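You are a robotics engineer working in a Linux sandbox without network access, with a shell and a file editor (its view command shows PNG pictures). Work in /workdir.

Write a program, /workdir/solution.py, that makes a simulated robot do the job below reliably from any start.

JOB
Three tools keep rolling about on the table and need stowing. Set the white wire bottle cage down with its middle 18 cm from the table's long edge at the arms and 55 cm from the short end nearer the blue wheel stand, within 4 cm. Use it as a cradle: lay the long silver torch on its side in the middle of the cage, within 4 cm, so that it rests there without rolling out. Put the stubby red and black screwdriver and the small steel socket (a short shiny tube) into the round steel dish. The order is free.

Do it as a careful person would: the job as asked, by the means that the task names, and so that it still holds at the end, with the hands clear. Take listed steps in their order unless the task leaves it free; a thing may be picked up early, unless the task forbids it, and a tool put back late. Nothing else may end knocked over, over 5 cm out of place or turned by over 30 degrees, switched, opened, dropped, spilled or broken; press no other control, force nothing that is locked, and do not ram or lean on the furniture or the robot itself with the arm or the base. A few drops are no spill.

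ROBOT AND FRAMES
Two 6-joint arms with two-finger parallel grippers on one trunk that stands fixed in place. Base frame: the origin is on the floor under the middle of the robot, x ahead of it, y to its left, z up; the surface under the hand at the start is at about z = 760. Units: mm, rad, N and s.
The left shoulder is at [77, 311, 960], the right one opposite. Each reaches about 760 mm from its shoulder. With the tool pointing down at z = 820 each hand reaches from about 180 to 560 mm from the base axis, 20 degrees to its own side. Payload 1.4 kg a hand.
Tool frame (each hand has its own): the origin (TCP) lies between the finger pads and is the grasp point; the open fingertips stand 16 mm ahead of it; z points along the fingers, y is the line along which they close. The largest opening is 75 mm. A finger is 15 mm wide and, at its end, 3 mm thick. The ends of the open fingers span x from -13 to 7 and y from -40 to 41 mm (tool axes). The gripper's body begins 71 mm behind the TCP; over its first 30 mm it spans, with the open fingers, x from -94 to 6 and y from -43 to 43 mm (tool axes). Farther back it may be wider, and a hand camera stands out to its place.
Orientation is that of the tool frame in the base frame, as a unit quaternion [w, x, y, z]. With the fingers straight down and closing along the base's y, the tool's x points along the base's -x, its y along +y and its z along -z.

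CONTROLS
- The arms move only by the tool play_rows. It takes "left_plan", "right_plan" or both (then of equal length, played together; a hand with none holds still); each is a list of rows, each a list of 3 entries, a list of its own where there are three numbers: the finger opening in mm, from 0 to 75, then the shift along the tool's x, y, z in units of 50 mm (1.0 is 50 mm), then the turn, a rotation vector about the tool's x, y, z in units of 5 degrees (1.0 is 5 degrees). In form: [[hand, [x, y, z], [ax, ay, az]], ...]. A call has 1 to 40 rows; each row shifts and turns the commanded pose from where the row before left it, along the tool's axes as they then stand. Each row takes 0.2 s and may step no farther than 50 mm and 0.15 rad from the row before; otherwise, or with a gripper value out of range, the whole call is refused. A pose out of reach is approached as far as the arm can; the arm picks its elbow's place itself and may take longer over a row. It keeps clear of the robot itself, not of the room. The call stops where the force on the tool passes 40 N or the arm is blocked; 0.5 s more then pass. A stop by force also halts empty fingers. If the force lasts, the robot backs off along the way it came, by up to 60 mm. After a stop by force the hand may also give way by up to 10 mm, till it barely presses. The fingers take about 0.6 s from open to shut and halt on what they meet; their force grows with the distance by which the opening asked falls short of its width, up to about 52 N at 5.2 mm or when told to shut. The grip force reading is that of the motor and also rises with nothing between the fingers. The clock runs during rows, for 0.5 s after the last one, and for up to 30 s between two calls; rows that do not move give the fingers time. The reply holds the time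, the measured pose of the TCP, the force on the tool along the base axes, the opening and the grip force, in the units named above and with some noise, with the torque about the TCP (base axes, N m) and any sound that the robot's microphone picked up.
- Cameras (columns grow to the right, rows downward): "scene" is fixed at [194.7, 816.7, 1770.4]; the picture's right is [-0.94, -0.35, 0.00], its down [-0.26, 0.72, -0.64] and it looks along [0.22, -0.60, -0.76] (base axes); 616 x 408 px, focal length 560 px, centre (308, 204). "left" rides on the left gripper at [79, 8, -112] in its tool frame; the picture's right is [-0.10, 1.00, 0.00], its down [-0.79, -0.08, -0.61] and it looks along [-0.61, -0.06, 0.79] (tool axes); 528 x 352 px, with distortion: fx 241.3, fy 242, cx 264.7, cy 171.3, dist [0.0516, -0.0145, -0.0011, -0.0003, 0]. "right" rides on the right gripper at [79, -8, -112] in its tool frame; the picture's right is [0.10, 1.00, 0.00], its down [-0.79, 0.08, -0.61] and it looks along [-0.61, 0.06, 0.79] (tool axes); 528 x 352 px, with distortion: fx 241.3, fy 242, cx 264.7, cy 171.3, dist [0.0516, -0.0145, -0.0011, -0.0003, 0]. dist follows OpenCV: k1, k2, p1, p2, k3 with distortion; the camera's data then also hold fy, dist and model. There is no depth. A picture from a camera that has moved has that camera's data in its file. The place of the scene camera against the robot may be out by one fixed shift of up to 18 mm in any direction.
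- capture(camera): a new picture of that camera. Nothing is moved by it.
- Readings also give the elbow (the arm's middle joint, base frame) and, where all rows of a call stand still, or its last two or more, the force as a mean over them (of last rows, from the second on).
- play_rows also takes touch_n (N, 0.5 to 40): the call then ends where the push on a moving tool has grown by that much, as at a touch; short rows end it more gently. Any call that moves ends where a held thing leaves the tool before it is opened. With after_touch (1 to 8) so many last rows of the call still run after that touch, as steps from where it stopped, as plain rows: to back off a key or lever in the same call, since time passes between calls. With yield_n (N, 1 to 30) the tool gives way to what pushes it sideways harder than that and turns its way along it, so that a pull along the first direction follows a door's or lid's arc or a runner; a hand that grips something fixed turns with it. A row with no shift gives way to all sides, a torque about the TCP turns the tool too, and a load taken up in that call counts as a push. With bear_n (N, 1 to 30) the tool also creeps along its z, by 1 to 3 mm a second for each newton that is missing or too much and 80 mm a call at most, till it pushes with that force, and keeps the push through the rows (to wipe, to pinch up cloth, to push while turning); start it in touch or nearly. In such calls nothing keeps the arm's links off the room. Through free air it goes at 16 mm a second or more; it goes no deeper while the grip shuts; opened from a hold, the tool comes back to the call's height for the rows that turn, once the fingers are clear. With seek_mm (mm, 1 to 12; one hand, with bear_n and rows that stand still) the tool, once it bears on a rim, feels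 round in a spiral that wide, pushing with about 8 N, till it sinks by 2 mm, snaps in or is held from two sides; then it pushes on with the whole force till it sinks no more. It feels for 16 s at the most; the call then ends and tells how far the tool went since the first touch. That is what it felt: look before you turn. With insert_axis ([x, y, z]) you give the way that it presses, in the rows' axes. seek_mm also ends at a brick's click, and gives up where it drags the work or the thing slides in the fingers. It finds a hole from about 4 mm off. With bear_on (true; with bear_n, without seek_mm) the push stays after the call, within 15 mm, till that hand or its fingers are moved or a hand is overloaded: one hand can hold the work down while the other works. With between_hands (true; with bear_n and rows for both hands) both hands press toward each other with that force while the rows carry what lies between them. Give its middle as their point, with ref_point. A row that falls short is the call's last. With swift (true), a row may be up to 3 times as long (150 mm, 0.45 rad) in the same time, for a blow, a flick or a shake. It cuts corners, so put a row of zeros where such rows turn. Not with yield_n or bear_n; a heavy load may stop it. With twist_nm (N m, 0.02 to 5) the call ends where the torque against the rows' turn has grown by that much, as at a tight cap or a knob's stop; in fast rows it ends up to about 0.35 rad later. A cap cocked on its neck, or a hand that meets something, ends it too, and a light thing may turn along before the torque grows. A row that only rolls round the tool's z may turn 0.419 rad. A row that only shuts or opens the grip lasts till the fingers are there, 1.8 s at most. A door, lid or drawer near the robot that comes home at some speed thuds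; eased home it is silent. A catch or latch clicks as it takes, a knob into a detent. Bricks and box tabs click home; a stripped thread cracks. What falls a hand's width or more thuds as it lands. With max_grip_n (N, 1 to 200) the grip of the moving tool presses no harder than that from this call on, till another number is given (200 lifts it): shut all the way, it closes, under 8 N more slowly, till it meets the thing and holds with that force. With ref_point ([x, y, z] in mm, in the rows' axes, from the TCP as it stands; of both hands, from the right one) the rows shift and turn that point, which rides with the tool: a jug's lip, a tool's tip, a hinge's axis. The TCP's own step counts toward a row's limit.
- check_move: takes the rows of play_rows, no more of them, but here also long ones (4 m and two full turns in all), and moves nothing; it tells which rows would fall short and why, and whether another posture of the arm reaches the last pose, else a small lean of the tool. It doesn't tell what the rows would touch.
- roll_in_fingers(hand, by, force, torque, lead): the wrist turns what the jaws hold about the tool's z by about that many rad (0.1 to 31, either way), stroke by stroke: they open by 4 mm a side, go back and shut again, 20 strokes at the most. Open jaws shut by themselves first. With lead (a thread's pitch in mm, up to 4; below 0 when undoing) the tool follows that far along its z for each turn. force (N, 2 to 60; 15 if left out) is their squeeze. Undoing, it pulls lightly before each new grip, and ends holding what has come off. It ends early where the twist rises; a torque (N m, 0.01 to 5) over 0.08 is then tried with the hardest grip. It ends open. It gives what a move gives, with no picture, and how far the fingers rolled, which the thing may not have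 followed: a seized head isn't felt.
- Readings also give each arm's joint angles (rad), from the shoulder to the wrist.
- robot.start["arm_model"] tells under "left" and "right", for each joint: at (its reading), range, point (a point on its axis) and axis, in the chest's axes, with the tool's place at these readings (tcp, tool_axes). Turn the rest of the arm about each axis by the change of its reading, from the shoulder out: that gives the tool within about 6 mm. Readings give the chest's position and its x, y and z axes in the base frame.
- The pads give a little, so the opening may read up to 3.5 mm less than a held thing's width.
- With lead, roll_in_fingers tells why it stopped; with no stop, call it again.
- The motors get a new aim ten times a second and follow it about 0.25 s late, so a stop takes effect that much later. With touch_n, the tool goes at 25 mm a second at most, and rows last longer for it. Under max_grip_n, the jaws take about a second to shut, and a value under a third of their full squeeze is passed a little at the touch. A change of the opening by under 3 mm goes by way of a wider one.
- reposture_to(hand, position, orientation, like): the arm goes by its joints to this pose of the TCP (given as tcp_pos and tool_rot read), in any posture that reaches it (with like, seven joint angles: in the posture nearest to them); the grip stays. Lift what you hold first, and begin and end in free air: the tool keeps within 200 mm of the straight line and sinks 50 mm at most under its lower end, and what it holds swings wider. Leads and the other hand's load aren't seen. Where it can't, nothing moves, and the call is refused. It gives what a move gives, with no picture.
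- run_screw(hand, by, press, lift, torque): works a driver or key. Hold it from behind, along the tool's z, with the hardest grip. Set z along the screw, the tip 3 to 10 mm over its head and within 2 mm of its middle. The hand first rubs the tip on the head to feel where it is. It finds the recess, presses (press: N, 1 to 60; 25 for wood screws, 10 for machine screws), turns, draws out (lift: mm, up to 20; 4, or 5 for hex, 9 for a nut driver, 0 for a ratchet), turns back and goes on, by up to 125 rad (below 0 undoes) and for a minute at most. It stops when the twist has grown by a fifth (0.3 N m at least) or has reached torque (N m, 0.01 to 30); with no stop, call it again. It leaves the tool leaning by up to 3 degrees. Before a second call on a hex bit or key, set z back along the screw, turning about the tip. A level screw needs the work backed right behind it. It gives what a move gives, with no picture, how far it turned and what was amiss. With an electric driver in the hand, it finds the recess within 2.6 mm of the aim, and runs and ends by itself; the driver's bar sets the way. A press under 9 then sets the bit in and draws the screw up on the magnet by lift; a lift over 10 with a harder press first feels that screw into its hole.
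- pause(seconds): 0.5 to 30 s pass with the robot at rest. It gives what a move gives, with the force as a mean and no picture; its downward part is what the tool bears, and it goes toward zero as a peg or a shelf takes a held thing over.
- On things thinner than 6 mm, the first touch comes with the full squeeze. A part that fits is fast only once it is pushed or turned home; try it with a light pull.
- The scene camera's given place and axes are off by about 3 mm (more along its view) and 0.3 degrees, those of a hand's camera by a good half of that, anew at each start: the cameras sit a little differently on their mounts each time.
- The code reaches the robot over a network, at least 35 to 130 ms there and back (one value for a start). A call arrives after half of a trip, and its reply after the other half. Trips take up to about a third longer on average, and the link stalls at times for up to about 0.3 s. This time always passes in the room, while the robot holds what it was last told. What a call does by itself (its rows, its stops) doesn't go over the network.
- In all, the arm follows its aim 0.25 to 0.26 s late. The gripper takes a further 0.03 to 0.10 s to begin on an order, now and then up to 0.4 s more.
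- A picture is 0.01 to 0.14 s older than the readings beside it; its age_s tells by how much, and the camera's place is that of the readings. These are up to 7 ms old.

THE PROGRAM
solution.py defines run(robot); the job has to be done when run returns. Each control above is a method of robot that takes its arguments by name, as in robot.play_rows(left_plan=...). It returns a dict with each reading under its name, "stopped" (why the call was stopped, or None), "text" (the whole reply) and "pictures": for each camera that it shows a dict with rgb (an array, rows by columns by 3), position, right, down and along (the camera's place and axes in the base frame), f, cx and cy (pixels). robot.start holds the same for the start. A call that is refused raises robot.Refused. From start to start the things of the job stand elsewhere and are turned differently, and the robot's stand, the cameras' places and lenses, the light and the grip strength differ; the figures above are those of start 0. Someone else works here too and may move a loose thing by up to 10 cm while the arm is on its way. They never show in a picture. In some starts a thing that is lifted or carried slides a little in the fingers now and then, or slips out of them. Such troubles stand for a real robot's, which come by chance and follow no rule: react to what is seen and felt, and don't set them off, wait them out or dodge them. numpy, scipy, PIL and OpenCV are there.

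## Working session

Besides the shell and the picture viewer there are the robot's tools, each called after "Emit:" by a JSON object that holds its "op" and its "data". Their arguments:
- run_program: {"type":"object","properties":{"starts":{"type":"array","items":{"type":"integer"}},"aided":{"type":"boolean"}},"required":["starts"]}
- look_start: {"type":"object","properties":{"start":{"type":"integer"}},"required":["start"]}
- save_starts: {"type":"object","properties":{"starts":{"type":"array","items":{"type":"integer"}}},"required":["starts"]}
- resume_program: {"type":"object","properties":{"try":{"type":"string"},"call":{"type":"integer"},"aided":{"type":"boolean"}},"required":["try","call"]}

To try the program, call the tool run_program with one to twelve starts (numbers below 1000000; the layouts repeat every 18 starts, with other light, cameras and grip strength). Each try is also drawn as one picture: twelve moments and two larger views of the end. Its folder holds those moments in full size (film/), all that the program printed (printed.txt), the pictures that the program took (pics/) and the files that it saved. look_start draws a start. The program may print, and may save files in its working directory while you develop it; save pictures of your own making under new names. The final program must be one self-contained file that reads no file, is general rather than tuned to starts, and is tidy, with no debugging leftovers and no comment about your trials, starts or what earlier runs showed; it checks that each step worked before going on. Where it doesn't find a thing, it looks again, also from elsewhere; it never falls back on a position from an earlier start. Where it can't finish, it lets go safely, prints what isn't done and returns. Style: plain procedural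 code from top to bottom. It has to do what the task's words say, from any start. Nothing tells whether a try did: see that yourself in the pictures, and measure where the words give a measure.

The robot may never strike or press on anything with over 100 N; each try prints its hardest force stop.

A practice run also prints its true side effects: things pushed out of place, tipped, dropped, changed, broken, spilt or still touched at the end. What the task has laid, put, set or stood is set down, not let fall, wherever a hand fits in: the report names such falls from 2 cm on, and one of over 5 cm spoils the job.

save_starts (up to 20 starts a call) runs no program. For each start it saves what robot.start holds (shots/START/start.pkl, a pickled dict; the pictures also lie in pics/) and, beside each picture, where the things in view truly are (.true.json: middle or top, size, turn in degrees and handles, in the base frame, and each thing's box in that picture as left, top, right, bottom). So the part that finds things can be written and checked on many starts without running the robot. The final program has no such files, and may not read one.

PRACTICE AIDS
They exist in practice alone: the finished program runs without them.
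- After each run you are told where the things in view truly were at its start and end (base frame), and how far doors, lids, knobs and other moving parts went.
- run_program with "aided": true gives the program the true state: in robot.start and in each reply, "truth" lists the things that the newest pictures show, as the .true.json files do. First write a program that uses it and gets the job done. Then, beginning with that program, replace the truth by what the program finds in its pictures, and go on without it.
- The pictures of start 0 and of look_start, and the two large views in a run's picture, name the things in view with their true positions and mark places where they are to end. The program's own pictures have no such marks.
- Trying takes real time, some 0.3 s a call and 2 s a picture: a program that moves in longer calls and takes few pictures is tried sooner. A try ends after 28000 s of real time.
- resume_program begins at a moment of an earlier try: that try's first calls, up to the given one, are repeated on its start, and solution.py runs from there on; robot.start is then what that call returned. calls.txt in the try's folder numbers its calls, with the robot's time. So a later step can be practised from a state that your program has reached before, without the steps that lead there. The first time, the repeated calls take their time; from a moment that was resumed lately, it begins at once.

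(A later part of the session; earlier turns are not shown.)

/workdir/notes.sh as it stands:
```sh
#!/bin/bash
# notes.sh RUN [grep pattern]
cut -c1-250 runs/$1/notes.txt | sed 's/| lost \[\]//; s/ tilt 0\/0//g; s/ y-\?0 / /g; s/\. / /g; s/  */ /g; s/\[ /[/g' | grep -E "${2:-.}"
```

```bash
cd /workdir && ./notes.sh 023_start116 'PICK|MISHAP|MOVED|STOP|close_in|grip|PLACE' | cut -c1-220; echo; cat runs/023_start116/printed.txt | head -20
```

```text
22 t=61 PICK screwdriver right at [-26 0 5.] lean (10, 0) cost 0.2 open 64.0 
34 t=81 close_in short 0.9 [-0.5 -0.6 -0.4] F [-1.3, -1.1, 1.0]
39 t=84 STOP stopped in row 3 (right hand): the held thing left the tool; the commanded pose is now the measured one
47 t=92 MISHAP the screwdriver slid to the fingertips
48 t=92 PICK socket right at [7 -1 -1.] lean (10, 0) cost 0.1 open 48.0 
64 t=111 close_in short 2.1 [-1.9 -0.7 -0.8] F [-0.2, 0.8, 0.3]
70 t=114 grip socket tcp moved [0 2 3.] rot [-0 0 -0.] e[0 0 -1] tilt 1/1 gap 17.8
72 t=114 PLACE [382 -105 795.] lean (10, 0) open 48.0 
76 t=119 grip socket tcp moved [-1 1 2.] rot [-0 -0 0.] e[2 0 0] gap 16.1
78 t=119 PLACE [380 -104 795.] lean (10, 0) open 48.0 
86 t=128 close_in short 1.5 [-0.5 1.3 0.6] F [1.4, -0.4, 3.2]
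94 t=133 PICK cage left at [-53 39 45.] lean (33, -15) cost 1.7 open 35.0 
112 t=162 close_in short 2.4 [0.3 2 -1.3] F [-9.7, 1.8, -1.8]
118 t=165 grip cage tcp moved [1 2 0.] rot [-0 -0 -0.] e[2 -1 0] tilt 1/2 gap 3.9
120 t=165 PLACE [487 -3 805.] lean (33, -15) open 35.0 
124 t=172 grip cage tcp moved [1 -1 -0.] rot [-0 -0 0.] e[0 0 -1] tilt 1/1 gap 3.9
126 t=172 PLACE [489 -2 805.] lean (33, -15) open 35.0 
137 t=183 close_in short 1.3 [0.7 -1.1 0.1] F [-3.6, 4.5, 1.4]
145 t=189 PICK torch left at [75 -0 2.] lean (10, 0) cost 0.3 open 74.0 
157 t=204 close_in short 0.9 [-0.5 0.2 -0.7] F [-3.3, 0.8, 0.6]
163 t=208 grip torch tcp moved [-4 -1 -1.] rot [-0 -0 -0.] e[0 0 -4] tilt 3/2 gap 42.9
165 t=208 PLACE [597 98 789.] lean (19, -17) open 74.0 
169 t=214 grip torch tcp moved [1 1 -1.] rot [0 -2 -1.] e[2 -2 -3] y2 tilt 6/14 gap 42.5
171 t=214 PLACE [597 100 788.] lean (18, -17) open 63.0 
180 t=225 close_in short 1.5 [-0.8 -1.2 0.4] F [-11.8, 3.9, -0.1]
191 t=235 PICK screwdriver right at [-1 0 6.] lean (0, 0) cost 0.9 open 56.0 
205 t=258 close_in short 1.0 [-0.8 -0.4 -0.3] F [0.6, 0.9, 0.8]
211 t=261 grip screwdriver tcp moved [-2 0 -0.] rot [2 2 0.] e[1 -1 -4] y-1 tilt 7/1 gap 28.5
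213 t=261 PLACE [409 -138 793.] lean (2, 0) open 56.0 
217 t=268 grip screwdriver tcp moved [-2 -0 0.] rot [1 -2 -0.] e[0 0 -5] y-1 tilt 4/2 gap 28.5
219 t=268 PLACE [403 -137 794.] lean (1, 0) open 56.0 
223 t=272 grip screwdriver tcp moved [-1 -0 2.] rot [0 1 -0.] e[1 0 -7] y-1 tilt 6/0 gap 28.4
225 t=272 PLACE [411 -112 796.] lean (0, 0) open 56.0 
229 t=276 grip screwdriver tcp moved [0 -0 0.] rot [0 -1 0.] e[2 -1 -7] tilt 4/1 gap 28.4
231 t=276 PLACE [403 -136 796.] lean (1, 0) open 56.0 
235 t=279 grip screwdriver tcp moved [0 -0 -1.] rot [-0 -1 -0.] e[1 0 -6] tilt 5/1 gap 28.4
237 t=279 PLACE [412 -112 795.] lean (2, 0) open 56.0 
241 t=282 grip screwdriver tcp moved [0 0 -1.] rot [0 0 0.] e[1 0 -7] tilt 5/2 gap 28.4
243 t=282 MISHAP could not line up with the goal of the screwdriver
244 t=282 PLACE [248 -174 781.] lean (2, 0) open 56.0 SPARE
248 t=286 grip screwdriver tcp moved [0 -0 1.] rot [0 0 0.] e[1 1 -6] y-1 tilt 6/2 gap 28.4
250 t=286 PLACE [248 -174 782.] lean (1, 0) open 56.0 SPARE
255 t=293 close_in short 1.5 [-1.1 0 -0.9] F [-1.8, -1.6, 0.4]
266 t=303 PICK screwdriver right at [-26 -0 5.] lean (0, 0) cost 0.0 open 64.0 
278 t=317 close_in short 0.9 [0.3 -0.8 0 ] F [-2.7, -0.4, 1.5]
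284 t=321 grip screwdriver tcp moved [-0 -0 -0.] rot [4 -0 -2.] e[-1 0 -4] y-2 tilt 6/0 gap 35.0
286 t=321 PLACE [428 -136 795.] lean (0, 0) open 64.0 
291 t=333 grip screwdriver tcp moved [-2 -0 -1.] rot [0 2 -0.] e[0 -1 -1] tilt 7/16 gap 33.9
293 t=333 PLACE [430 -138 794.] lean (1, 0) open 53.0 
302 t=342 close_in short 1.8 [0.4 0.1 1.8] F [2.3, 1.2, 7.1]

Trouble: the screwdriver slid to the fingertips.
Trouble: could not line up with the goal of the screwdriver.
```

```bash
cd /workdir && cat src/k_jobs.py
```

```text
# ---------------------------------------------------------------- the steps of the job

MOST_TRIES = 5


def choose_pick(name, aside):
    """The best way to grasp a thing for its goal or, failing that or if asked to, for a spare place.
    A cage with no firm hold in reach is to be dragged nearer."""
    pose, picks, others = STATE["things"][name], pick_options(name), scenery(known_things(name))
    for spare in [True] if aside else [False, True]:
        goals = spare_goals(name, pose) if spare else goals_of(name, pose)
        move = best_move(picks, goals, others)
        if move:
            return {**move[1], "goals": goals, "spare": spare, "drag": False}
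    if name == "cage":
        goals = nearer_goals(name, pose)
        move = best_move(pick_options(name, wire_holds(pose)), goals, others)
        if move:
            return {**move[1], "goals": goals, "spare": True, "drag": True}
    raise Mishap(f"no way to move the {name}")


def confirm_pick(pick):
    """Look once more and fit the grasp to what is seen; tells whether it still holds good."""
    name, hand = pick["name"], pick["hand"]
    before = STATE["things"][name]
    if name not in observe(hand) and not behind_beam(hand, tool_pose(hand), before[0]):
        STATE["trust"][name] = 0.0
        return False
    pose = STATE["things"][name]
    tool = compose(pose, compose(inverse(before), pick["tool"]))
    if is_round(name, pose):
        tool = shifted(pick["tool"], pose[0] - before[0])
    shift, angle = pose_gap(tool, pick["tool"])
    if shift > 15 or angle > 0.2 or posture_cost(hand, tool, HOVER[name] / 2) == np.inf:
        return False
    pick["tool"] = tool
    crowding, pick["opening"] = best_opening(pick, tool, pose, scenery(known_things(name)))
    return crowding < np.inf


def find_with_holder(name):
    for thing in (HOLDER.get(name, name), name):
        if not STATE["trust"].get(thing):
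            find(thing)


def line_up(name, aside):
    """Bring a hand close before a thing, looking and planning anew till the plan fits what is seen."""
    for _ in range(4):
        find_with_holder(name)
        pick = choose_pick(name, aside)
        hand = pick["hand"]
        STATE["tried"].append({"hand": hand, "tool": pick["tool"]})
        park(other(hand))
        travel(hand, solve_joints(hand, backed_off(pick["tool"], STAND_OFF)))
        if confirm_pick(pick):
            STATE["opening"][hand] = pick["opening"]
            reach(hand, backed_off(pick["tool"], LAST_LOOK[name]))
            if confirm_pick(pick):
                return pick
            withdraw(hand)
    raise Mishap(f"could not line up with the {name}")


def holding(hand):
    return STATE["opening"][hand] == 0 and finger_gap(hand) > 1.2


def check_hold(pick):
    if not holding(pick["hand"]):
        raise Mishap(f"the {pick['name']} slipped out")


def close_in(hand, tool):
    """Go slowly to a pose where something may be in the way; tells how far the tool stays short of it."""
    if glide(hand, tool, 7.0):
        return np.inf
    short = pose_gap(tool_pose(hand), tool)[0]
    return short if short > 14 else reach(hand, tool)


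def pinch(pick):
    name, hand, tool = pick["name"], pick["hand"], pick["tool"]
    STATE["opening"][hand], STATE["trust"][name] = pick["opening"], 0.0
    reach(hand, backed_off(tool, LAST_LOOK[name] - 10))
    if close_in(hand, tool) > 4.5:
        raise Mishap(f"a finger met something on the way to the {name}")
    set_fingers(hand, pick["width"] + 5)
    set_fingers(hand, 0.0)
    if not holding(hand) or abs(finger_gap(hand) - pick["width"]) > 6:
        raise Mishap(f"the fingers did not close on the {name}")
    STATE["load"] = pick
    STATE["tried"].pop()
    del STATE["things"][name]


def drag(pick):
    place = best_place(pick, pick["goals"], scenery(STATE["things"]))
    if place:
        glide(pick["hand"], place[1], 10.0)
    let_go(pick["hand"], pick["opening"])


def lift(pick):
    name, hand, tool = pick["name"], pick["hand"], pick["tool"]
    others = cKDTree(scenery(STATE["things"]))
    for rise in HOVER[name] * np.array([0.5, 0.8, 1.1]):
        if load_gaps(name, compose(shifted(tool, rise * Z), pick["grip"]), others)[1] > 16:
            break
    glide(hand, shifted(tool, rise * Z), 10.0)
    check_hold(pick)
    if finger_gap(hand) < pick["width"] - 5:
        glide(hand, tool, 7.0)
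        let_go(hand, pick["opening"])
        raise Mishap(f"the {name} slid to the fingertips")
    observe(hand, "scene")


def choose_place(pick):
    """Where and how to set the held thing down: at its goal or, failing that, at a spare place."""
    pick["tool"] = tool_pose(pick["hand"])
    name, pose, others = pick["name"], compose(pick["tool"], pick["grip"]), scenery(STATE["things"])
    if pick["spare"] or name == "cage":
        tree = cKDTree(others)
        goals = [(cost, goal) for cost, goal in pick["goals"] if load_gaps(name, goal, tree)[1] > 5]
    else:
        goals = goals_of(name, pose)
    place = best_place(pick, goals, others)
    if not place:
        pick.update(spare=True, goals=spare_goals(name, pose))
        place = best_place(pick, pick["goals"], others)
    if not place:
        raise Mishap(f"no way to set the {name} down")
    return place[1:]


def see_holder(pick):
    """Make sure that the cage or the dish is seen where the held thing is to go."""
    hand, holder = pick["hand"], HOLDER.get(pick["name"])
    if holder in observe(hand, "scene") or not holder or pick["spare"]:
        return
    shun = []
    for radius in (80, 130, 130):
        if holder in inspect(patch_of_table(STATE["things"][holder][0], radius), near=(hand, true_joints(hand)), shun=shun):
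            return
        shun.append(STATE["views"][-1]["pose"][0])
    raise Mishap(f"the {holder} is not where it was")


def bring(pick):
    """Carry the held thing over its goal, looking there at the goal and at how the thing is held."""
    hand, seen_for = pick["hand"], None
    for _ in range(5):
        tool, opening = choose_place(pick)
        hover = way_in(pick, tool, HOVER[pick["name"]])
        if pose_gap(hover, tool_pose(hand))[0] > 25 or pose_gap(hover, tool_pose(hand))[1] > 0.3:
            travel(hand, solve_joints(hand, hover), pick)
        check_hold(pick)
        if seen_for and pose_gap(tool, seen_for)[0] < 25 and pose_gap(tool, seen_for)[1] < 0.3:
            return tool, opening
        see_holder(pick)
        seen_for = tool
    raise Mishap(f"could not line up with the goal of the {pick['name']}")


def set_down(pick, tool, opening):
    hand = pick["hand"]
    for height in (HOVER[pick["name"]], 26.0, 12.0) if pick["name"] == "torch" else (HOVER[pick["name"]], 18.0):
        reach(hand, way_in(pick, tool, height), 12.0)
        check_hold(pick)
    if close_in(hand, shifted(tool, -1.5 * Z)) > 11:
        reach(hand, way_in(pick, tool, HOVER[pick["name"]]), 12.0)
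        raise Mishap(f"the {pick['name']} met something on its way down")
    check_hold(pick)
    let_go(hand, opening)


def let_go(hand, opening):
    """Stop pressing, open the fingers and draw them back."""
    load = STATE["load"]
    send(hand, [read_joints(hand)], lead=0.3)
    if load:
        name, STATE["load"] = load["name"], None
        STATE["things"][name] = settled(name, compose(tool_pose(hand), load["grip"]))
        STATE["trust"].update({name: 0.0, HOLDER.get(name, name): 0.0})
    set_fingers(hand, opening)
    withdraw(hand)
    observe(hand)


def withdraw(hand):
    """Back the open fingers away from whatever is between them."""
    tool = tool_pose(hand)
    for distance, step in ((45.0, 10.0), (STAND_OFF, 20.0)):
        if joint_room(hand, solve_joints(hand, backed_off(tool, distance))) > 0:
            glide(hand, backed_off(tool, distance), step)
    set_fingers(hand, 75.0)


def stow(name, aside=False):
    pick = line_up(name, aside)
    pinch(pick)
    if pick["drag"]:
        drag(pick)
    else:
        lift(pick)
        set_down(pick, *bring(pick))
    find_with_holder(name)


def put_aside(load):
    """Set what is held down at a spare place or, failing that, lower it where it is."""
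    hand = load["hand"]
    for _ in range(2):
        load.update(spare=True, goals=spare_goals(load["name"], compose(tool_pose(hand), load["grip"])))
        if not holding(hand) or attempt(lambda: set_down(load, *bring(load))):
            return
    if holding(hand):
        height = carry(compose(tool_pose(hand), load["grip"]), SKIN[load["name"]])[:, 2].min() - TABLE_Z
        attempt(lambda: glide(hand, shifted(tool_pose(hand), -height * Z), 7.0))


def recover():
    """After a mishap, set down what is still held and get the hands clear."""
    if STATE["load"]:
        put_aside(STATE["load"])
    for hand in SIDE:
        if STATE["opening"][hand] < 75 or tool_pose(hand)[0][2] < TABLE_Z + 70:
            attempt(lambda: let_go(hand, min(max(STATE["opening"][hand], finger_gap(hand) + 18), 75.0)))


def cage_miss():
    return np.linalg.norm(STATE["things"]["cage"][0][:2] - cage_goal())


def torch_in_cage():
    if "torch" not in STATE["things"] or "cage" not in STATE["things"]:
        return False
    place, rot = compose(inverse(STATE["things"]["cage"]), STATE["things"]["torch"])
    return np.linalg.norm(place[:2]) < 37 and abs(place[1]) < 18 and abs(rot[0, 0]) > 0.92


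def is_done(name):
    if not STATE["trust"].get(name):
        return False
    if name == "cage":
        return STATE["things"]["cage"][1][2, 2] > 0.97 and cage_miss() < (36 if torch_in_cage() else 27)
    if name == "torch":
        return is_done("cage") and torch_in_cage()
    return in_dish(STATE["things"][name][0])


def cage_suits_torch():
    """Whether laying the torch in now is no worse than turning the cage first."""
    move = torch_move(STATE["things"]["cage"], pick_options("torch"))
    cost = move[0] if move else 20.0
    return cost < SECOND_MOVE or cost < SECOND_MOVE + min([cost for cost, _ in cage_goals()] + [np.inf])


def advance(name, tries):
    """Take one step toward having a thing in its place."""
    find_with_holder(name)
    if is_done(name):
        return
    if name == "cage" and torch_in_cage():
        stow("torch", aside=True)
    elif name == "torch" and tries <= 3 and not cage_suits_torch():
        stow("cage")
    else:
        stow(name)


def begin(robot):
    STATE.update(robot=robot, reading=robot.start, views=[], links=[], mount={}, lens={}, things={}, trust={}, tried=[], load=None,
                 errors={hand: ARM_USUAL for hand in SIDE}, offset={hand: np.zeros(6) for hand in SIDE},
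                 opening={hand: 75.0 for hand in SIDE}, slack={hand: np.zeros(6) for hand in SIDE})
    TRUE_ROOT.update(READ_ROOT)
    STATE["aim"] = {hand: read_pose(hand) for hand in SIDE}
    scene = make_view("scene", robot.start["pictures"]["scene"])
    STATE["table"] = np.array([[BEAM[0, 0], 3000.0], [0.0, -1.0], [1.0, 0.0]])
    for corner, _ in find_corners(scene)[:1]:
        STATE["table"] = corner
    lay_grain(scene)
    STATE["views"].append(scene)
    adjust()
    for hand in SIDE:
        calibrate_with(make_view(hand, robot.start["pictures"][hand]))


def find_all():
    for name in THINGS:
        if not STATE["trust"].get(name):
            attempt(lambda: find(name))


def park_both():
    for hand in SIDE:
        attempt(lambda: park(hand))


def survey():
    park_both()
    observe("scene", everywhere=True)
    for from_end in (340, 560, 780, 980):
        attempt(lambda: inspect(patch_of_table(table_point(from_end, 130), 130), True, distances=(320.0, 400.0)))
    for corner, _ in find_corners(look("scene")) + find_corners(STATE["views"][0]):
        if np.linalg.norm(corner[0] - STATE["table"][0]) < 60:
            STATE["table"] = corner
    find_all()


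def look_over():
    """Take nothing for granted, and look at the dish and the cage with what is in them."""
    STATE["trust"].clear()
    for holder in ("dish", "cage"):
        if holder in STATE["things"]:
            inspect(patch_of_table(STATE["things"][holder][0], 85))


def pending(tries):
    return [name for name in tries
            if not is_done(name) and tries[name] < MOST_TRIES and (name != "torch" or is_done("cage"))]


def run(robot):
    begin(robot)
    STATE["table"] = find_table()
    if STATE["table"] is None:
        print("Not done: nothing is stowed, since no end of the table is seen.")
        return
    survey()
    tries = {"screwdriver": 0, "socket": 0, "cage": 0, "torch": 0}
    while pending(tries):
        while pending(tries):
            name = min(pending(tries), key=tries.get)
            tries[name] += 1
            if not attempt(lambda: advance(name, tries[name])):
                recover()
        attempt(look_over)
        find_all()
        park_both()
        observe("scene")
    for name in tries:
        if not is_done(name):
            print(f"Not done: the {name} is not seen in its place.")
```

```bash
cd /workdir && cat src/g_plan.py
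```

```text
# ---------------------------------------------------------------- clearance and planning

CLUTTER_FROM, CLUTTER_HEIGHT = 300.0, 45.0
PARKED = np.array([-0.6, 0.05, 1.65, 1.34, np.pi / 2, 0.0])
STAND_OFF = 90.0
FINGER_PLAY = (30.0, 19.0, 10.0)
TOE_CLEARANCE = 12.0
LAST_LOOK = {"cage": 60.0, "torch": 50.0, "screwdriver": 42.0, "socket": 42.0}
HOVER = {"cage": 35.0, "torch": 75.0, "screwdriver": 45.0, "socket": 45.0}
BODY_SKIN = np.vstack([np.stack(np.meshgrid(*[np.linspace(a, b, int((b - a) / 25) + 2) for a, b in box.T]), -1)
                       .reshape(-1, 3) for box in (PALM, MOTOR, CAMERA_ARM)])


def other(hand):
    return "left" if hand == "right" else "right"


def joint_room(hand, q):
    """How far the nearest joint is from its limit; a nearly straight elbow counts as one."""
    if q is None:
        return -1.0
    read = as_read(hand, q)
    return min((read - JOINT_LOW).min(), (JOINT_HIGH - read).min(), read[2] - FOREARM_BEND - 0.25)


def scenery(things):
    """The things' surfaces as one cloud of points."""
    return np.vstack([carry(pose, SKIN[name]) for name, pose in things.items()] + [-1000 * Z])


def known_things(*without):
    return {name: pose for name, pose in STATE["things"].items() if name not in without}


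def in_dish(point):
    dish = STATE["things"].get("dish")
    return dish is not None and np.linalg.norm((point - dish[0])[:2]) < DISH_FLOOR_RADIUS


def gaps(hand, q, opening, points, rival):
    """Free space round the hand: above the table, to the things, to the robot and to the clutter."""
    tool = forward(hand, q)
    body = carry(tool, BODY_SKIN)
    fingers = carry(tool, np.vstack(hand_solids(opening)[:2]))
    both, arm = np.vstack([body, fingers]), arm_balls(hand, q)[5:]
    local = carry(inverse(tool), points[np.linalg.norm(points - tool[0] + 50 * tool[1][:, 2], axis=1) < 190])
    robot = min(*[box_distance(both, box).min() for box in (BEAM, MAST, *ARM_FEET)],
                *[(box_distance(arm[:, :3], box) - arm[:, 3]).min() for box in (BEAM, MAST)],
                rival.query(np.vstack([both[::4], arm[:, :3]]))[0].min() - 90)
    corner, _, inward = STATE["table"]
    clutter = np.maximum(CLUTTER_FROM - (body[:, :2] - corner) @ inward, body[:, 2] - TABLE_Z - CLUTTER_HEIGHT)
    return np.array([min(fingers[:, 2].min() - DISH_FLOOR * in_dish(tool[0]), body[:, 2].min() - 12) - TABLE_Z,
                     hand_distance(local, opening).min() - WIRE if len(local) else 100.0, robot, clutter.min()])


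def arm_tree(hand, q):
    return cKDTree(np.vstack([arm_balls(hand, q)[:, :3], carry(forward(hand, q), BODY_SKIN[::6])]))


PARKED_ARM = {hand: arm_tree(hand, PARKED) for hand in SIDE}


def load_gaps(name, pose, tree):
    """Free space round a thing: above the table, to the other things and to the robot."""
    points = carry(pose, SKIN[name])
    return np.array([points[:, 2].min() - TABLE_Z, tree.query(points[::2], distance_upper_bound=80)[0].min(),
                     box_distance(points, BEAM).min()]).clip(max=80)


def backed_off(tool, distance):
    return shifted(tool, -distance * tool[1][:, 2])


def posture_cost(hand, tool, rise):
    """How awkward it is to work at a pose and to come and go there; infinite out of reach."""
    room = joint_room(hand, solve_joints(hand, tool))
    if room > 0.06:
        room = min([room] + [joint_room(hand, solve_joints(hand, pose)) + 0.03
                             for pose in (backed_off(tool, STAND_OFF), shifted(tool, rise * Z))])
    if room < 0.06:
        return np.inf
    return np.arccos(-tool[1][2, 2].clip(-1, 1)) ** 2 + 2 * tool[1][2, 1] ** 2 + 8 * max(0.35 - room, 0) ** 2


def crowding_cost(hand, way, opening, points):
    """How tight it is for the hand along a row of poses; infinite where it would touch."""
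    least = np.full(4, np.inf)
    for tool in way:
        q = solve_joints(hand, tool)
        if q is None:
            return np.inf
        least = np.minimum(least, gaps(hand, q, opening, points, PARKED_ARM[other(hand)]))
        if (least < [1.0, 2.0, 6.0, 0.0]).any():
            return np.inf
    return np.sum([0.4, 3.0, 1.0, 0.5] * np.maximum(1 - least / [5.0, 13.0, 25.0, 20.0], 0) ** 2)


def grasps(pose, pinches):
    """Tool poses that pinch a thing, each with the thing's pose once held, the width and the cost of that hold."""
    for point, y, ahead, width, cost, tilt in pinches:
        for pitch in np.radians(np.arange(-60, 61, 10)):
            z = turn(y, pitch) @ unit(y * y[2] - Z + 1e-9)
            if z[2] < -0.4 and abs(y[2]) < 0.9:
                yield (point - ahead * z, np.c_[np.cross(y, z), y, z]), compose((point, tilt), shifted(pose, -point)), width, cost


def tool_poses(name, goal, grip):
    """Tool poses that bring a held thing to its goal. A round thing may be spun about its axis."""
    if name not in PROFILE:
        return [compose(goal, inverse(grip))]
    axis, poses = goal[1][:, 0], []
    if stands_upright(goal):
        return [compose((goal[0], turn(axis, a) @ goal[1]), inverse(grip)) for a in np.radians(np.arange(0, 360, 30))]
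    closing = compose(goal, inverse(grip))[1][:, 1]
    for across in (unit(np.cross(Z, axis)), unit(np.cross(axis, Z))):
        spin = np.arctan2(np.cross(closing, across) @ axis, closing @ across)
        for lean in (0.0, -0.15, 0.15, -0.3, 0.3):
            poses.append(compose((goal[0], turn(axis, spin + lean) @ goal[1]), inverse(grip)))
    return [pose for pose in poses if pose[1][2, 2] < -0.4]


def floor_clearance(tool, width):
    """The few mm by which a tool has to stay higher to keep its fingertips off the table or the dish's floor."""
    lowest = carry(tool, np.vstack(hand_solids(width + FINGER_PLAY[-1])[:2]))[:, 2].min()
    return np.clip(TABLE_Z + DISH_FLOOR * in_dish(tool[0]) + 2.0 - lowest, 0.0, 8.0)


def way_in(pick, tool, height):
    """The pose from which a held thing is lowered; the torch's tail has to pass the cage's toe hook."""
    if pick["name"] == "torch":
        tool = shifted(tool, np.interp(height, [12, 26], [0, TOE_CLEARANCE]) * tool[1] @ pick["grip"][1][:, 0])
    return shifted(tool, height * Z)


def best_opening(pick, tool, pose, others):
    """The cost of lifting or lowering a thing at its pose and of coming or going with open fingers,
    and the opening that suits the place best."""
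    hand, width = pick["hand"], pick["width"]
    holding_cost = crowding_cost(hand, [way_in(pick, tool, rise) for rise in (12, 25, 40)], width, others)
    points = np.vstack([others, carry(pose, SKIN[pick["name"]])])
    way, best = [backed_off(tool, back) for back in (0, 12, 25, 45, STAND_OFF)], (np.inf, width + FINGER_PLAY[-1])
    for play in FINGER_PLAY:
        if best[0] > 0.1 and holding_cost < np.inf:
            best = min(best, (crowding_cost(hand, way, width + play, points), width + play))
    return max(best[0], holding_cost), best[1]


def repeat_cost(hand, tool):
    """A grasp that has been tried in vain gives way to a different one."""
    apart = [pose_gap(tool, pick["tool"]) for pick in STATE["tried"] if pick["hand"] == hand]
    return sum(max(1.5 - shift / 50 - 1.5 * angle, 0) for shift, angle in apart)


def pick_options(name, pinches=None):
    """All ways to grasp a thing, the cheapest first."""
    pose, others, options = STATE["things"][name], scenery(known_things(name)), []
    for tool, held, width, lever in grasps(pose, pinches or holds(name, pose)):
        for hand in SIDE:
            pick = {"name": name, "hand": hand, "tool": tool, "grip": compose(inverse(tool), held), "width": width}
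            cost = lever + posture_cost(hand, tool, HOVER[name] / 2)
            if cost < np.inf:
                crowding, opening = best_opening(pick, tool, pose, others)
                if crowding < np.inf:
                    blind = sum(behind_beam(hand, backed_off(tool, back), pose[0]) for back in (STAND_OFF, LAST_LOOK[name]))
                    options.append({**pick, "opening": opening, "cost": cost + crowding + blind + repeat_cost(hand, tool)})
    return sorted(options, key=lambda option: option["cost"])


def effort(start, end):
    shift, angle = pose_gap(start, end)
    return min(shift, HOVER["torch"] + 25) / 200 + 0.15 * angle


def best_place(pick, goals, others, bound=np.inf):
    """The cheapest way under the bound to set a grasped thing down at one of the goals, which are
    pairs of cost and pose: (cost, tool pose, opening), or None."""
    name, best = pick["name"], None
    options = [(cost + posture_cost(pick["hand"], tool, HOVER[name]) + effort(pick["tool"], tool), tool)
               for cost, goal in goals if cost < bound for tool in tool_poses(name, goal, pick["grip"])]
    for cost, tool in sorted(options, key=lambda option: option[0]):
        if cost >= bound:
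            break
        rise = floor_clearance(tool, pick["width"])
        cost, tool = cost + rise / 4, shifted(tool, rise * Z)
        crowding, opening = best_opening(pick, tool, compose(tool, pick["grip"]), others)
        if cost + crowding < bound:
            bound, best = cost + crowding, (cost + crowding, tool, opening)
    return best


def best_move(picks, goals, others, patience=40):
    """The cheapest pick that also lets the thing be set down: (whole cost, pick), or None."""
    best, floor = None, min([cost for cost, _ in goals] + [np.inf])
    for pick in picks:
        bound = best[0] if best else np.inf
        if pick["cost"] + floor >= bound or patience == 0:
            break
        place = best_place(pick, goals, others, bound - pick["cost"])
        if place:
            best = pick["cost"] + place[0], pick
        patience -= best is not None
    return best


# ---------------------------------------------------------------- where the things are to go

TORCH_IN_CAGE = np.array([21.0, 0.0, 25.5]), turn(Y, -0.04)
SECOND_MOVE = 2.5


def cage_goal():
    return table_point(GOAL_FROM_END, GOAL_FROM_EDGE)


def torch_goals(cage):
    """The torch's place in a cage, unless its head would come down on something else."""
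    goal, others = compose(cage, TORCH_IN_CAGE), cKDTree(scenery(known_things("torch", "cage")))
    gap = load_gaps("torch", shifted(goal, TOE_CLEARANCE * cage[1][:, 0]), others)[1]
    return [(3 * max(1 - gap / 22, 0) ** 2, goal)] if gap > 6 else []


def torch_move(cage, picks):
    return best_move(picks, torch_goals(cage), scenery({**known_things("torch"), "cage": cage}), 25)


def cage_goals():
    """The cage at its place, turned so that the torch can be laid in afterwards, or at least nearer to that."""
    others = cKDTree(scenery(known_things("cage")))
    picks = pick_options("torch") if "torch" in STATE["things"] else []
    goals, torch_costs = [], []
    for yaw in np.radians(np.arange(0, 360, 12)):
        spots = []
        for shift in np.vstack([np.zeros(3), circle(18.0, 6)]):
            cage = lying(*(cage_goal() + shift[:2]), yaw)
            gap = load_gaps("cage", cage, others)[1]
            if gap > 6:
                spots.append((np.linalg.norm(shift) / 20 + 3 * max(1 - gap / 30, 0) ** 2, cage))
        if spots:
            goals.append(min(spots, key=lambda spot: spot[0]))
            torch_costs.append((torch_move(goals[-1][1], picks) or [20.0])[0])
    return [(cost + min(torch_cost + (SECOND_MOVE + pose_gap(cage, turned)[1]) * (turned is not cage)
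                        for torch_cost, (_, turned) in zip(torch_costs, goals)), cage) for cost, cage in goals]


def dish_goals(name, upright):
    """Places on the dish's floor, clear of its wall and of what lies in it."""
    middle, others = STATE["things"]["dish"][0], cKDTree(scenery(known_things(name)))
    if name == "screwdriver":
        poses = [resting(name, *(middle + turn(Z, yaw) @ [5, side, 0])[:2], yaw, 0, DISH_FLOOR)
                 for yaw in np.radians(np.arange(0, 360, 20)) for side in (-13, 13)]
    elif upright:
        poses = [resting(name, *(middle + shift)[:2], 0, 0, DISH_FLOOR) for shift in circle(29.0, 10)]
    else:
        poses = [resting(name, *(middle + shift)[:2], yaw, 1, DISH_FLOOR)
                 for shift in circle(29.0, 6) for yaw in np.radians(np.arange(0, 360, 45))]
    spaces = [load_gaps(name, pose, others)[1] for pose in poses]
    return [(2 * max(1 - gap / 16, 0) ** 2, pose) for gap, pose in zip(spaces, poses) if gap > 3]


def spare_goals(name, pose):
    """Free places on the table, clear of the cage's goal, for a thing that can't go to its own at once."""
    taken = np.r_[cage_goal(), TABLE_Z] + np.vstack([circle(radius, 40) for radius in (30, 70, 100)])
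    others = cKDTree(np.vstack([scenery(known_things(name))] + [taken] * (name != "cage")))
    rest = int(name == "socket" and not stands_upright(pose))
    goals = []
    for from_end in range(250, 1100, 50):
        for from_edge in (110, 150, 190):
            spot = table_point(from_end, from_edge)
            far = np.linalg.norm(spot - pose[0][:2])
            stretch = min(abs(np.linalg.norm(spot - root[0][:2]) - 400) for root in READ_ROOT.values())
            goals += [(far / 200 + stretch / 100, resting(name, *spot, yaw, rest))
                      for yaw in np.radians(np.arange(0, 360, 20)) if far < 350]
    return [(cost, goal) for cost, goal in goals if load_gaps(name, goal, others)[1] > 28]


def nearer_goals(name, pose):
    """Places to which a thing can be dragged in a straight line, the cheaper the nearer to an arm."""
    others, (corner, _, inward), goals = cKDTree(scenery(known_things(name))), STATE["table"], []
    for pull in circle(120.0, 24):
        goal = shifted(pose, pull)
        depth = (carry(goal, SKIN[name])[:, :2] - corner) @ inward
        gap = min(load_gaps(name, between(pose, goal, share), others)[1] for share in (0.3, 0.6, 1.0))
        if gap > 12 and 25 < depth.min() and depth.max() < CLUTTER_FROM - 25:
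            goals.append((min(np.linalg.norm(goal[0] - root[0]) for root in READ_ROOT.values()) / 30, goal))
    return goals


def goals_of(name, pose):
    if name == "cage":
        return cage_goals()
    if name == "torch":
        return torch_goals(STATE["things"]["cage"])
    return dish_goals(name, stands_upright(pose))
```

```bash
cd /workdir && ./notes.sh 023_start130 'PICK|MISHAP|MOVED|STOP|close_in|PLACE' | cut -c1-200; echo; cat runs/023_start130/printed.txt | head -20
```

```text
22 t=57 PICK screwdriver right at [-26 -0 5.] lean (0, 0) cost 0.0 open 64.0 
35 t=79 close_in short 0.8 [-0 -0.5 -0.7] F [-0.7, 0.3, -1.8]
43 t=83 PLACE [420 -138 795.] lean (1, 0) open 53.0 
49 t=89 PLACE [420 -138 796.] lean (1, 0) open 53.0 
58 t=100 close_in short 0.9 [-0.9 -0.2 0.1] F [-1.0, -0.3, 0.4]
66 t=106 PICK socket right at [7 -1 1.] lean (10, 0) cost 0.1 open 48.0 
84 t=131 close_in short 1.1 [1 0.5 0 ] F [3.0, 0.2, -1.9]
92 t=135 PLACE [465 -132 796.] lean (10, 0) open 48.0 
98 t=140 PLACE [466 -131 796.] lean (10, 0) open 48.0 
105 t=147 close_in short 0.4 [-0 -0.4 0.1] F [-7.0, -2.6, 3.0]
113 t=153 PICK cage left at [-72 0 33.] lean (30, 4) cost 0.7 open 35.0 
128 t=179 close_in short 1.6 [1.5 0 0.4] F [-4.0, -0.4, -1.5]
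136 t=182 PLACE [544 46 793.] lean (30, 3) open 35.0 
142 t=188 PLACE [543 44 794.] lean (30, 3) open 35.0 
152 t=199 close_in short 1.6 [0.2 -1.1 1.1] F [3.2, -1.9, 2.8]
160 t=205 PICK cage right at [-72 0 33.] lean (30, 4) cost 0.7 open 35.0 
179 t=245 close_in short 1.4 [-1.1 0.4 -0.8] F [-5.4, -3.4, -0.2]
187 t=249 PLACE [507 -16 794.] lean (30, 2) open 35.0 
193 t=256 PLACE [508 -17 793.] lean (30, 2) open 35.0 
206 t=269 close_in short 1.5 [1 -1 0.4] F [-4.9, -1.8, 1.3]
214 t=275 PICK cage left at [-53 39 45.] lean (25, -15) cost 1.5 open 35.0 
231 t=314 close_in short 1.4 [0 0.6 -1.2] F [6.9, -3.4, 0.0]
239 t=318 PLACE [513 -30 804.] lean (23, -13) open 35.0 
245 t=325 PLACE [515 -30 805.] lean (22, -13) open 35.0 
255 t=336 close_in short 1.2 [0.8 -0.5 0.7] F [3.3, -4.0, 3.2]
263 t=342 PICK cage right at [-53 39 45.] lean (25, -15) cost 1.5 open 35.0 
280 t=379 close_in short 1.4 [0.9 -0.5 -1 ] F [0.9, 0.2, -0.8]
288 t=382 PLACE [536 -66 805.] lean (24, -14) open 35.0 
294 t=388 PLACE [536 -66 806.] lean (24, -13) open 35.0 
305 t=399 close_in short 0.8 [0.2 0.2 0.7] F [-5.8, -1.9, 0.4]
313 t=405 PICK torch left at [75 0 2.] lean (12, -12) cost 0.6 open 74.0 
329 t=430 close_in short 0.6 [-0 -0.4 -0.5] F [2.9, 1.4, 2.4]
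337 t=434 PLACE [591 80 790.] lean (17, -17) open 74.0 
343 t=441 PLACE [591 79 789.] lean (17, -17) open 74.0 
352 t=452 close_in short 0.8 [0.6 0.5 0 ] F [1.1, -1.2, 0.0]
```

```bash
cd /workdir && cat src/h_move.py src/j_track.py
```

```text
# ---------------------------------------------------------------- moving

FRICTION = np.array([0.004, 0.008, 0.006, 0.006, 0.003, 0.005])


class Mishap(Exception):
    """A step has not gone as planned."""


def attempt(step):
    """Do a step and tell whether it went as planned."""
    try:
        step()
    except Mishap as mishap:
        print(f"Trouble: {mishap}.")
        return False
    return True


def pose_gap(a, b):
    return np.linalg.norm(a[0] - b[0]), np.linalg.norm(rotvec(a[1].T @ b[1]))


def between(a, b, share):
    return a[0] + share * (b[0] - a[0]), a[1] @ turn(rotvec(a[1].T @ b[1]), share)


def capped(vector, length):
    return vector * min(1, length / (np.linalg.norm(vector) + 1e-9))


def within_range(hand, pose, q):
    """A pose to aim at, or the nearest that the joints allow; q is a posture close to it."""
    exact = solve_joints(hand, pose, READ_ROOT[hand])
    return forward(hand, np.clip(q if exact is None else exact, JOINT_LOW + 0.015, JOINT_HIGH - 0.015), READ_ROOT[hand])


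def send(hand, path, lead=1.0):
    """Play rows through joint angles as the arm reads them; tells why the arm stopped, if it did.
    The soft arm trails its aim, so the aim keeps its present lead, within bounds, and a joint that
    turns back is driven through its friction."""
    start, slack, aims = read_joints(hand), STATE["slack"][hand], [STATE["aim"][hand]]
    now = forward(hand, start, READ_ROOT[hand])
    most = lead * max(16.0, 0.035 * np.linalg.norm(now[0] - READ_ROOT[hand][0]))
    ahead = capped(aims[0][0] - now[0], most), turn(capped(rotvec(aims[0][1] @ now[1].T), 0.06 * lead), 1.0)
    taken = np.zeros(6)
    for before, q in zip([start] + list(path), path):
        taken = np.where(np.abs(q - before) > 0.002, np.sign(q - before) * FRICTION - slack, taken)
        pose = forward(hand, q + taken, READ_ROOT[hand])
        last, aim = aims[-1], within_range(hand, (pose[0] + ahead[0], ahead[1] @ pose[1]), q)
        count = int(np.max(np.divide(pose_gap(last, aim), [48, 0.145]))) + 1
        aims += [between(last, aim, k / count) for k in range(1, count + 1)]
    steps = [compose(inverse(a), b) for a, b in zip(aims, aims[1:])]
    rows = [[float(STATE["opening"][hand]), (shift / 50).tolist(), (np.degrees(rotvec(rot)) / 5).tolist()]
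            for shift, rot in steps]
    for first in range(0, len(rows), 40):
        try:
            STATE["reading"] = STATE["robot"].play_rows(**{hand + "_plan": rows[first:first + 40]})
        except STATE["robot"].Refused as refusal:
            raise Mishap(f"a move was refused: {refusal}")
        if STATE["reading"]["stopped"] or "out of reach" in STATE["reading"]["text"]:
            STATE["aim"][hand], STATE["slack"][hand] = read_pose(hand), np.zeros(6)
            return STATE["reading"]["stopped"] or "out of reach"
        STATE["aim"][hand] = aims[min(first + 40, len(rows))]
    STATE["slack"][hand] = np.clip(slack + taken + path[-1] - read_joints(hand), -FRICTION, FRICTION)
    return None


def glide(hand, tool, step=20.0):
    """Move the tool in a straight line."""
    start = tool_pose(hand)
    shift, angle = pose_gap(start, tool)
    count = int(max(shift / step, angle / 0.08)) + 1
    path = [solve_joints(hand, between(start, tool, k / count)) for k in range(1, count + 1)]
    if any(q is None for q in path):
        raise Mishap("a pose is out of reach")
    return send(hand, [as_read(hand, q) for q in path])


def reach(hand, tool, step=20.0):
    """Move straight to a pose and take up what friction leaves of the way; tells how far off the tool stays."""
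    for tolerance in (1.6, 1.6, 2.0, 2.5, 3.0, 3.5):
        stop = glide(hand, tool, step)
        shift, angle = pose_gap(tool_pose(hand), tool)
        if stop or max(shift, 100 * angle) < tolerance:
            break
    return shift


def set_fingers(hand, opening):
    if opening != STATE["opening"][hand]:
        STATE["opening"][hand] = opening
        send(hand, [read_joints(hand)] * 2)


def joint_path(hand, start, end, bow, haste, step):
    """Joint angles from start to end, bowed out in the middle and eased at both ends.
    With a haste over 1, the arm is there before the wrist has done rolling."""
    count = 2
    while True:
        time = np.arange(count + 1)[:, None] / count
        left = (1 - time + 0.5 * np.sin(2 * np.pi * time) / (2 * np.pi)).clip(0) ** np.r_[[haste] * 5, 1]
        path = end - left * (end - start) + np.sin(np.pi * time) * bow
        poses = [forward(hand, q) for q in path]
        shift, angle = np.max([pose_gap(a, b) for a, b in zip(poses, poses[1:])], axis=0)
        excess = max(shift / step, angle / (step * 0.0033))
        if excess <= 1:
            return path
        count = int(count * excess) + 1


def path_shapes():
    """Pairs of bow and haste, the plainest first."""
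    chance = np.random.default_rng(0)
    lifts = [np.array([0, -a, b * a, (1 - b) * a, 0, 0]) for a in (0, 0.05, 0.1, 0.16, 0.24, 0.35) for b in (0, 0.6, -0.6)]
    return ([(lift, haste) for lift in lifts[2:] for haste in (1, 2.5, 6)]
            + [(lifts[k % len(lifts)] + chance.normal(0, 0.05 + k / 400, 6), 1) for k in range(200)])


def overhang(load, path):
    """By how much a path takes a load needlessly near the table's edge."""
    depth = [inside_table(carry(forward(load["hand"], q), load["grip"][0])) for q in path]
    return min(35.0, depth[0], depth[-1]) - min(depth)


def route(hand, end, load):
    """A path to the joint angles that keeps clear of everything, or that comes no nearer than its ends.
    A load stays over the table as far as can be."""
    start, rival = true_joints(hand), arm_tree(other(hand), true_joints(other(hand)))
    points = scenery(known_things(load and load["name"]))
    tree, opening = cKDTree(points), max(finger_gap(hand), STATE["opening"][hand])

    def room(q):
        found = np.r_[gaps(hand, q, opening, points, rival), 100 * joint_room(hand, q)]
        return np.r_[found, load_gaps(load["name"], compose(forward(hand, q), load["grip"]), tree)] if load else found

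    wanted = [20, 14, 15, 20, 3, 22, 14, 12] if load else [80, 25, 20, 30, 3]
    needed, clear = np.minimum(wanted, np.minimum(room(start), room(end)) - 2), []
    for bow, haste in path_shapes():
        path = joint_path(hand, start, end, bow, haste, 26.0 if load else 36.0)
        if all((room(q) >= needed).all() for q in path[1:-1]):
            if not load or overhang(load, path) < 8:
                return path[1:]
            clear.append(path)
    if not clear:
        raise Mishap("no clear way")
    return min(clear, key=lambda path: overhang(load, path))[1:]


def travel(hand, end, load=None):
    """Go through free air to the given joint angles."""
    if end is None:
        raise Mishap("a pose is out of reach")
    if not load:
        STATE["opening"][hand] = 75.0
    stop = send(hand, [as_read(hand, q) for q in route(hand, end, load)])
    if stop:
        raise Mishap(f"stopped on the way: {stop}")


def park(hand):
    if np.abs(true_joints(hand) - PARKED).max() > 0.2:
        travel(hand, PARKED)


def vantage(points, near=None, shun=(), distances=(220.0, 280.0, 360.0)):
    """The hand and the joint angles for a good look at some points, from another side than the shunned
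    places. With near, a hand and its joint angles, that hand looks from a like posture."""
    load, middle, options = STATE["load"], points.mean(0), []
    for hand in [near[0]] if near else SIDE:
        mount, like = STATE["mount"][hand], near[1] if near else true_joints(hand)
        eye = {**STATE["lens"][hand], "pose": mount}
        free = masked(eye, own_solids(finger_gap(hand) if load else 75.0) + load_solids((np.zeros(3), np.eye(3))))
        radial = heading(middle - READ_ROOT[hand][0])
        turns = [turn(Z, radial + swing) @ turn(Y, lean) @ DOWN
                 for swing in np.radians(np.arange(-100, 101, 20)) for lean in np.radians(np.arange(-40, 31, 10))]
        for rot in turns + [forward(hand, like)[1]]:
            for sight in ([0, -0.35, 1], [0, -0.15, 1], [-0.55, -0.35, 1], [0.55, -0.35, 1]):
                way = rot @ mount[1] @ unit(np.array(sight))
                for distance in distances:
                    tool = middle - distance * way - rot @ mount[0], rot
                    q = solve_joints(hand, tool)
                    if joint_room(hand, q) > 0.12:
                        seen = np.mean(sample(free, project(eye, carry(inverse(tool), points))[None])
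                                       * ~behind_beam(hand, tool, points))
                        alike = sum(max(way @ unit(middle - place) - 0.8, 0) for place in shun)
                        options.append((6 * (1 - seen) + 3 * (np.arccos(-way[2]) - 0.35) ** 2 + distance / 150
                                        + 0.4 * abs(sight[0]) + (0.7 if near else 0.2) * np.abs(q - like).max()
                                        + 15 * alike, hand, q))
    cloud = scenery(STATE["things"])
    for _, hand, q in sorted(options, key=lambda option: option[0]):
        if (gaps(hand, q, 75.0, cloud, PARKED_ARM[other(hand)]) > [60, 25, 20, 30]).all():
            if not load or (load_gaps(load["name"], compose(forward(hand, q), load["grip"]), cKDTree(cloud)) > 20).all():
                return hand, q
    raise Mishap("no place to look from")


# ---------------------------------------------------------------- keeping track of the things

NEW_FIT = {"dish": 0.53, "screwdriver": 0.49, "torch": 0.4, "cage": 0.25, "socket": 0.44}
KNOWN_FIT = {"dish": 0.42, "screwdriver": 0.45, "torch": 0.32, "cage": 0.16, "socket": 0.3}
SEARCH_STEP = {"dish": 5.0, "screwdriver": 7.0, "torch": 8.0, "cage": 7.0, "socket": 3.5}
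WORK_ZONE = np.array([[100.0, 0.0], [1200.0, 340.0]])
NEARBY = 135.0
LOOKOUT = np.array([0.0, -0.15, 1.45, 0.9, np.pi / 2, 0.0])


def work_spots(step):
    grid = np.stack(np.meshgrid(*[np.arange(low, high, step) for low, high in WORK_ZONE.T]), -1).reshape(-1, 2)
    return table_point(grid[:, :1], grid[:, 1:])


def sightings(view, name, middle, radius):
    """Fits of a thing within a radius, in each way that it may rest."""
    spots = work_spots(SEARCH_STEP[name])
    spots = spots[np.linalg.norm(spots - middle[:2], axis=1) < radius]
    return [(score - 0.03 * (name == "cage" and rest > 0), share, pose) for rest in range(len(RESTS[name]))
            for score, share, pose in search(view, name, spots, rest)]


def track(view, name, everywhere):
    """Look for a thing in a view, where it was and round about; tells whether it is seen.
    A thing is trusted as far as it has fitted so far, and only a better fit elsewhere overrules that."""
    known, trust = STATE["things"].get(name), STATE["trust"].get(name, 0.0)
    expected, bar, seen = fit_at(view, name, known)[1] if known else 0.0, NEW_FIT[name], False
    if expected > 0.33:
        score, share, pose = refine(view, name, known, 3.0 if trust else 5.0, 0.006)
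        if score > KNOWN_FIT[name] * (0.8 if floor_at(name, known[0]) else 1.0):
            detail = view["matrix"][0, 0] / np.linalg.norm(known[0] - view["pose"][0])
            STATE["things"][name] = between(known, pose, min(0.8 * share * detail ** 2, 1.0) if trust else 1.0)
            STATE["trust"][name] = ((trust or score) + score) / 2
            bar, seen = max(bar, score + 0.08), True
    if expected < 0.5:
        bar = max(bar, trust + 0.05)
    if everywhere or expected > 0.5 or not (trust or seen):
        radius = np.inf if everywhere or not (trust or seen) else NEARBY
        for score, share, pose in sightings(view, name, known[0] if known else Z, radius):
            if score > bar and share > 0.85 - 0.25 * (score > bar + 0.1 and view["camera"] != "scene"):
                STATE["things"][name], STATE["trust"][name], bar, seen = pose, score, score, True
    return seen


def evidence(views, look, places, turns, doubt):
    """For many poses, by how much all that the views show of a look fits better than by chance."""
    weight, total = look[:, 13:].clip(0).sum(1), 0.0
    for view in views:
        value, _, seen = read_probes(view, look, places, turns)
        total += ((value - doubt * weight) * seen).sum(1)
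    return total / weight.sum()


def renew_grip(views):
    """Measure how the held thing sits, since it may have turned or slid in the fingers."""
    load = STATE["load"]
    name, tool = load["name"], tool_pose(load["hand"])
    pose, axes = compose(tool, load["grip"]), tool[1].T
    play = np.array({"cage": [0.06, 0.06, 0.06], "socket": [0.012, 0.012, 0.012]}.get(name, [0.012, 0.04, 0.012]))
    freedom = block_diag(axes * [[2.0], [1.0], [2.0]], axes * play[:, None])
    sharp = [{**view, "free": view["clear"]} for view in views]

    def rate(tried, shown=sharp, doubt=0.2):
        slid, turned = (tried ** 2).reshape(-1, 2, 3).sum(2).T / 4
        return (evidence(shown, LOOKS[kind_of(name, pose)], *moved(pose, tried @ freedom, tool[0]), doubt)
                - 0.028 * np.sqrt(1 + slid) - 0.012 * np.log(1 + turned))

    guesses = np.random.default_rng(0).normal(size=(900, 6)) * [2.5, 1, 2.5, 3.5, 5 if name in ("cage", "socket") else 10, 3.5]
    guesses = guesses[rate(guesses, [softened(view, 4.0) for view in sharp], 0.1).argsort()[-3:]]
    best, _ = max([climb(rate, guess) for guess in [np.zeros(6), *guesses]], key=lambda found: found[1])
    (place,), (rot,) = moved(pose, best[None] @ freedom, tool[0])
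    load["grip"] = compose(inverse(tool), (place, rot))


def observe(*cameras, everywhere=False):
    """Take pictures and renew what is known of the things; tells which of them were seen."""
    views, load, seen = [look(camera) for camera in cameras], STATE["load"], []
    for view in views:
        add_cues(view)
    if load and len(views) > 1:
        renew_grip(views)
    for view in views:
        view["free"] = view["clear"] * masked(view, load_solids())
        for name in THINGS:
            if not (load and load["name"] == name) and track(view, name, everywhere):
                seen.append(name)
                if name in PROFILE:
                    view["free"] = view["free"] * masked(view, slices(name, STATE["things"][name]))
    return seen


def inspect(points, everywhere=False, **wishes):
    """Look at some points with a hand camera; tells which things were seen."""
    hand, q = vantage(points, **wishes)
    park(other(hand))
    travel(hand, q, STATE["load"])
    return observe(hand, everywhere=everywhere)


def patch_of_table(place, radius):
    return np.r_[place[:2], TABLE_Z + 15] + np.vstack([circle(radius, 12), circle(radius / 2, 6)])


def go_to_lookout(hand, swing):
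    """Raise a hand so that its camera looks far over the table."""
    park(other(hand))
    travel(hand, LOOKOUT - SIDE[hand] * (heading(STATE["table"][2]) / 2 + swing) * np.eye(6)[0])


def find_table():
    """The table's corner at the short end nearer the blue wheel stand, or None. An end is surely
    that one if the table is seen to run on for more than twice its distance from the stand."""
    corners, stand = find_corners(STATE["views"][0]), None
    for hand, swing in (("left", 0.0), ("right", 0.0), ("left", 0.9), ("right", -0.9)):
        attempt(lambda: go_to_lookout(hand, swing))
        view = look(hand)
        corners += find_corners(look("scene")) + find_corners(view)
        stand = find_stand(view) if stand is None else stand
        for corner, length in corners:
            if stand is not None and (stand - corner[0]) @ corner[1] < length / 2:
                return corner
    return max(corners, key=lambda found: found[1])[0] if corners else None


def well_shown(view, points):
    free = sample(cv2.erode(view["free"], disc(6)), project(view, points)[None])[0] > 0.5
    return free & is_steep(view, points) & (np.linalg.norm(points - view["pose"][0], axis=1) < 480)


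def patches_to_search(last):
    """Round a thing's last place first, then always where it is likeliest to have been missed so far."""
    spots = np.insert(work_spots(20.0), 2, TABLE_Z + 15, axis=1)
    stretch = np.min([np.linalg.norm(spots - root[0], axis=1) for root in READ_ROOT.values()], axis=0)
    spots = spots[(stretch < 800) & (spots[:, 0] > BEAM[1, 0])]
    apart = np.linalg.norm(spots[:, :2] - (last[0][:2] if last else table_point(700, 130)), axis=1)
    first_view = len(STATE["views"]) if last else 1
    if last:
        yield from (patch_of_table(last[0], radius) for radius in (70, 130))
    chance, neighbours = np.exp(-apart / 130), np.linalg.norm(spots - spots[:, None], axis=2) < 110
    for _ in range(10):
        left = chance * 0.2 ** np.sum([well_shown(view, spots) for view in STATE["views"][first_view:]], axis=0)
        near = neighbours[(neighbours @ left).argmax()]
        chance[near] *= 0.6
        yield np.random.default_rng(0).choice(spots[near], 24, p=left[near] / left[near].sum())


def find(name):
    """Look for a thing till it is seen, each time from a new side."""
    shun = []
    for patch in patches_to_search(STATE["things"].get(name)):
        attempt(lambda: inspect(patch, shun=shun, distances=(260.0, 320.0, 400.0)))
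        if STATE["trust"].get(name) or name in observe("scene"):
            return
        shun.append(STATE["views"][-1]["pose"][0])
    raise Mishap(f"the {name} is nowhere to be seen")
```

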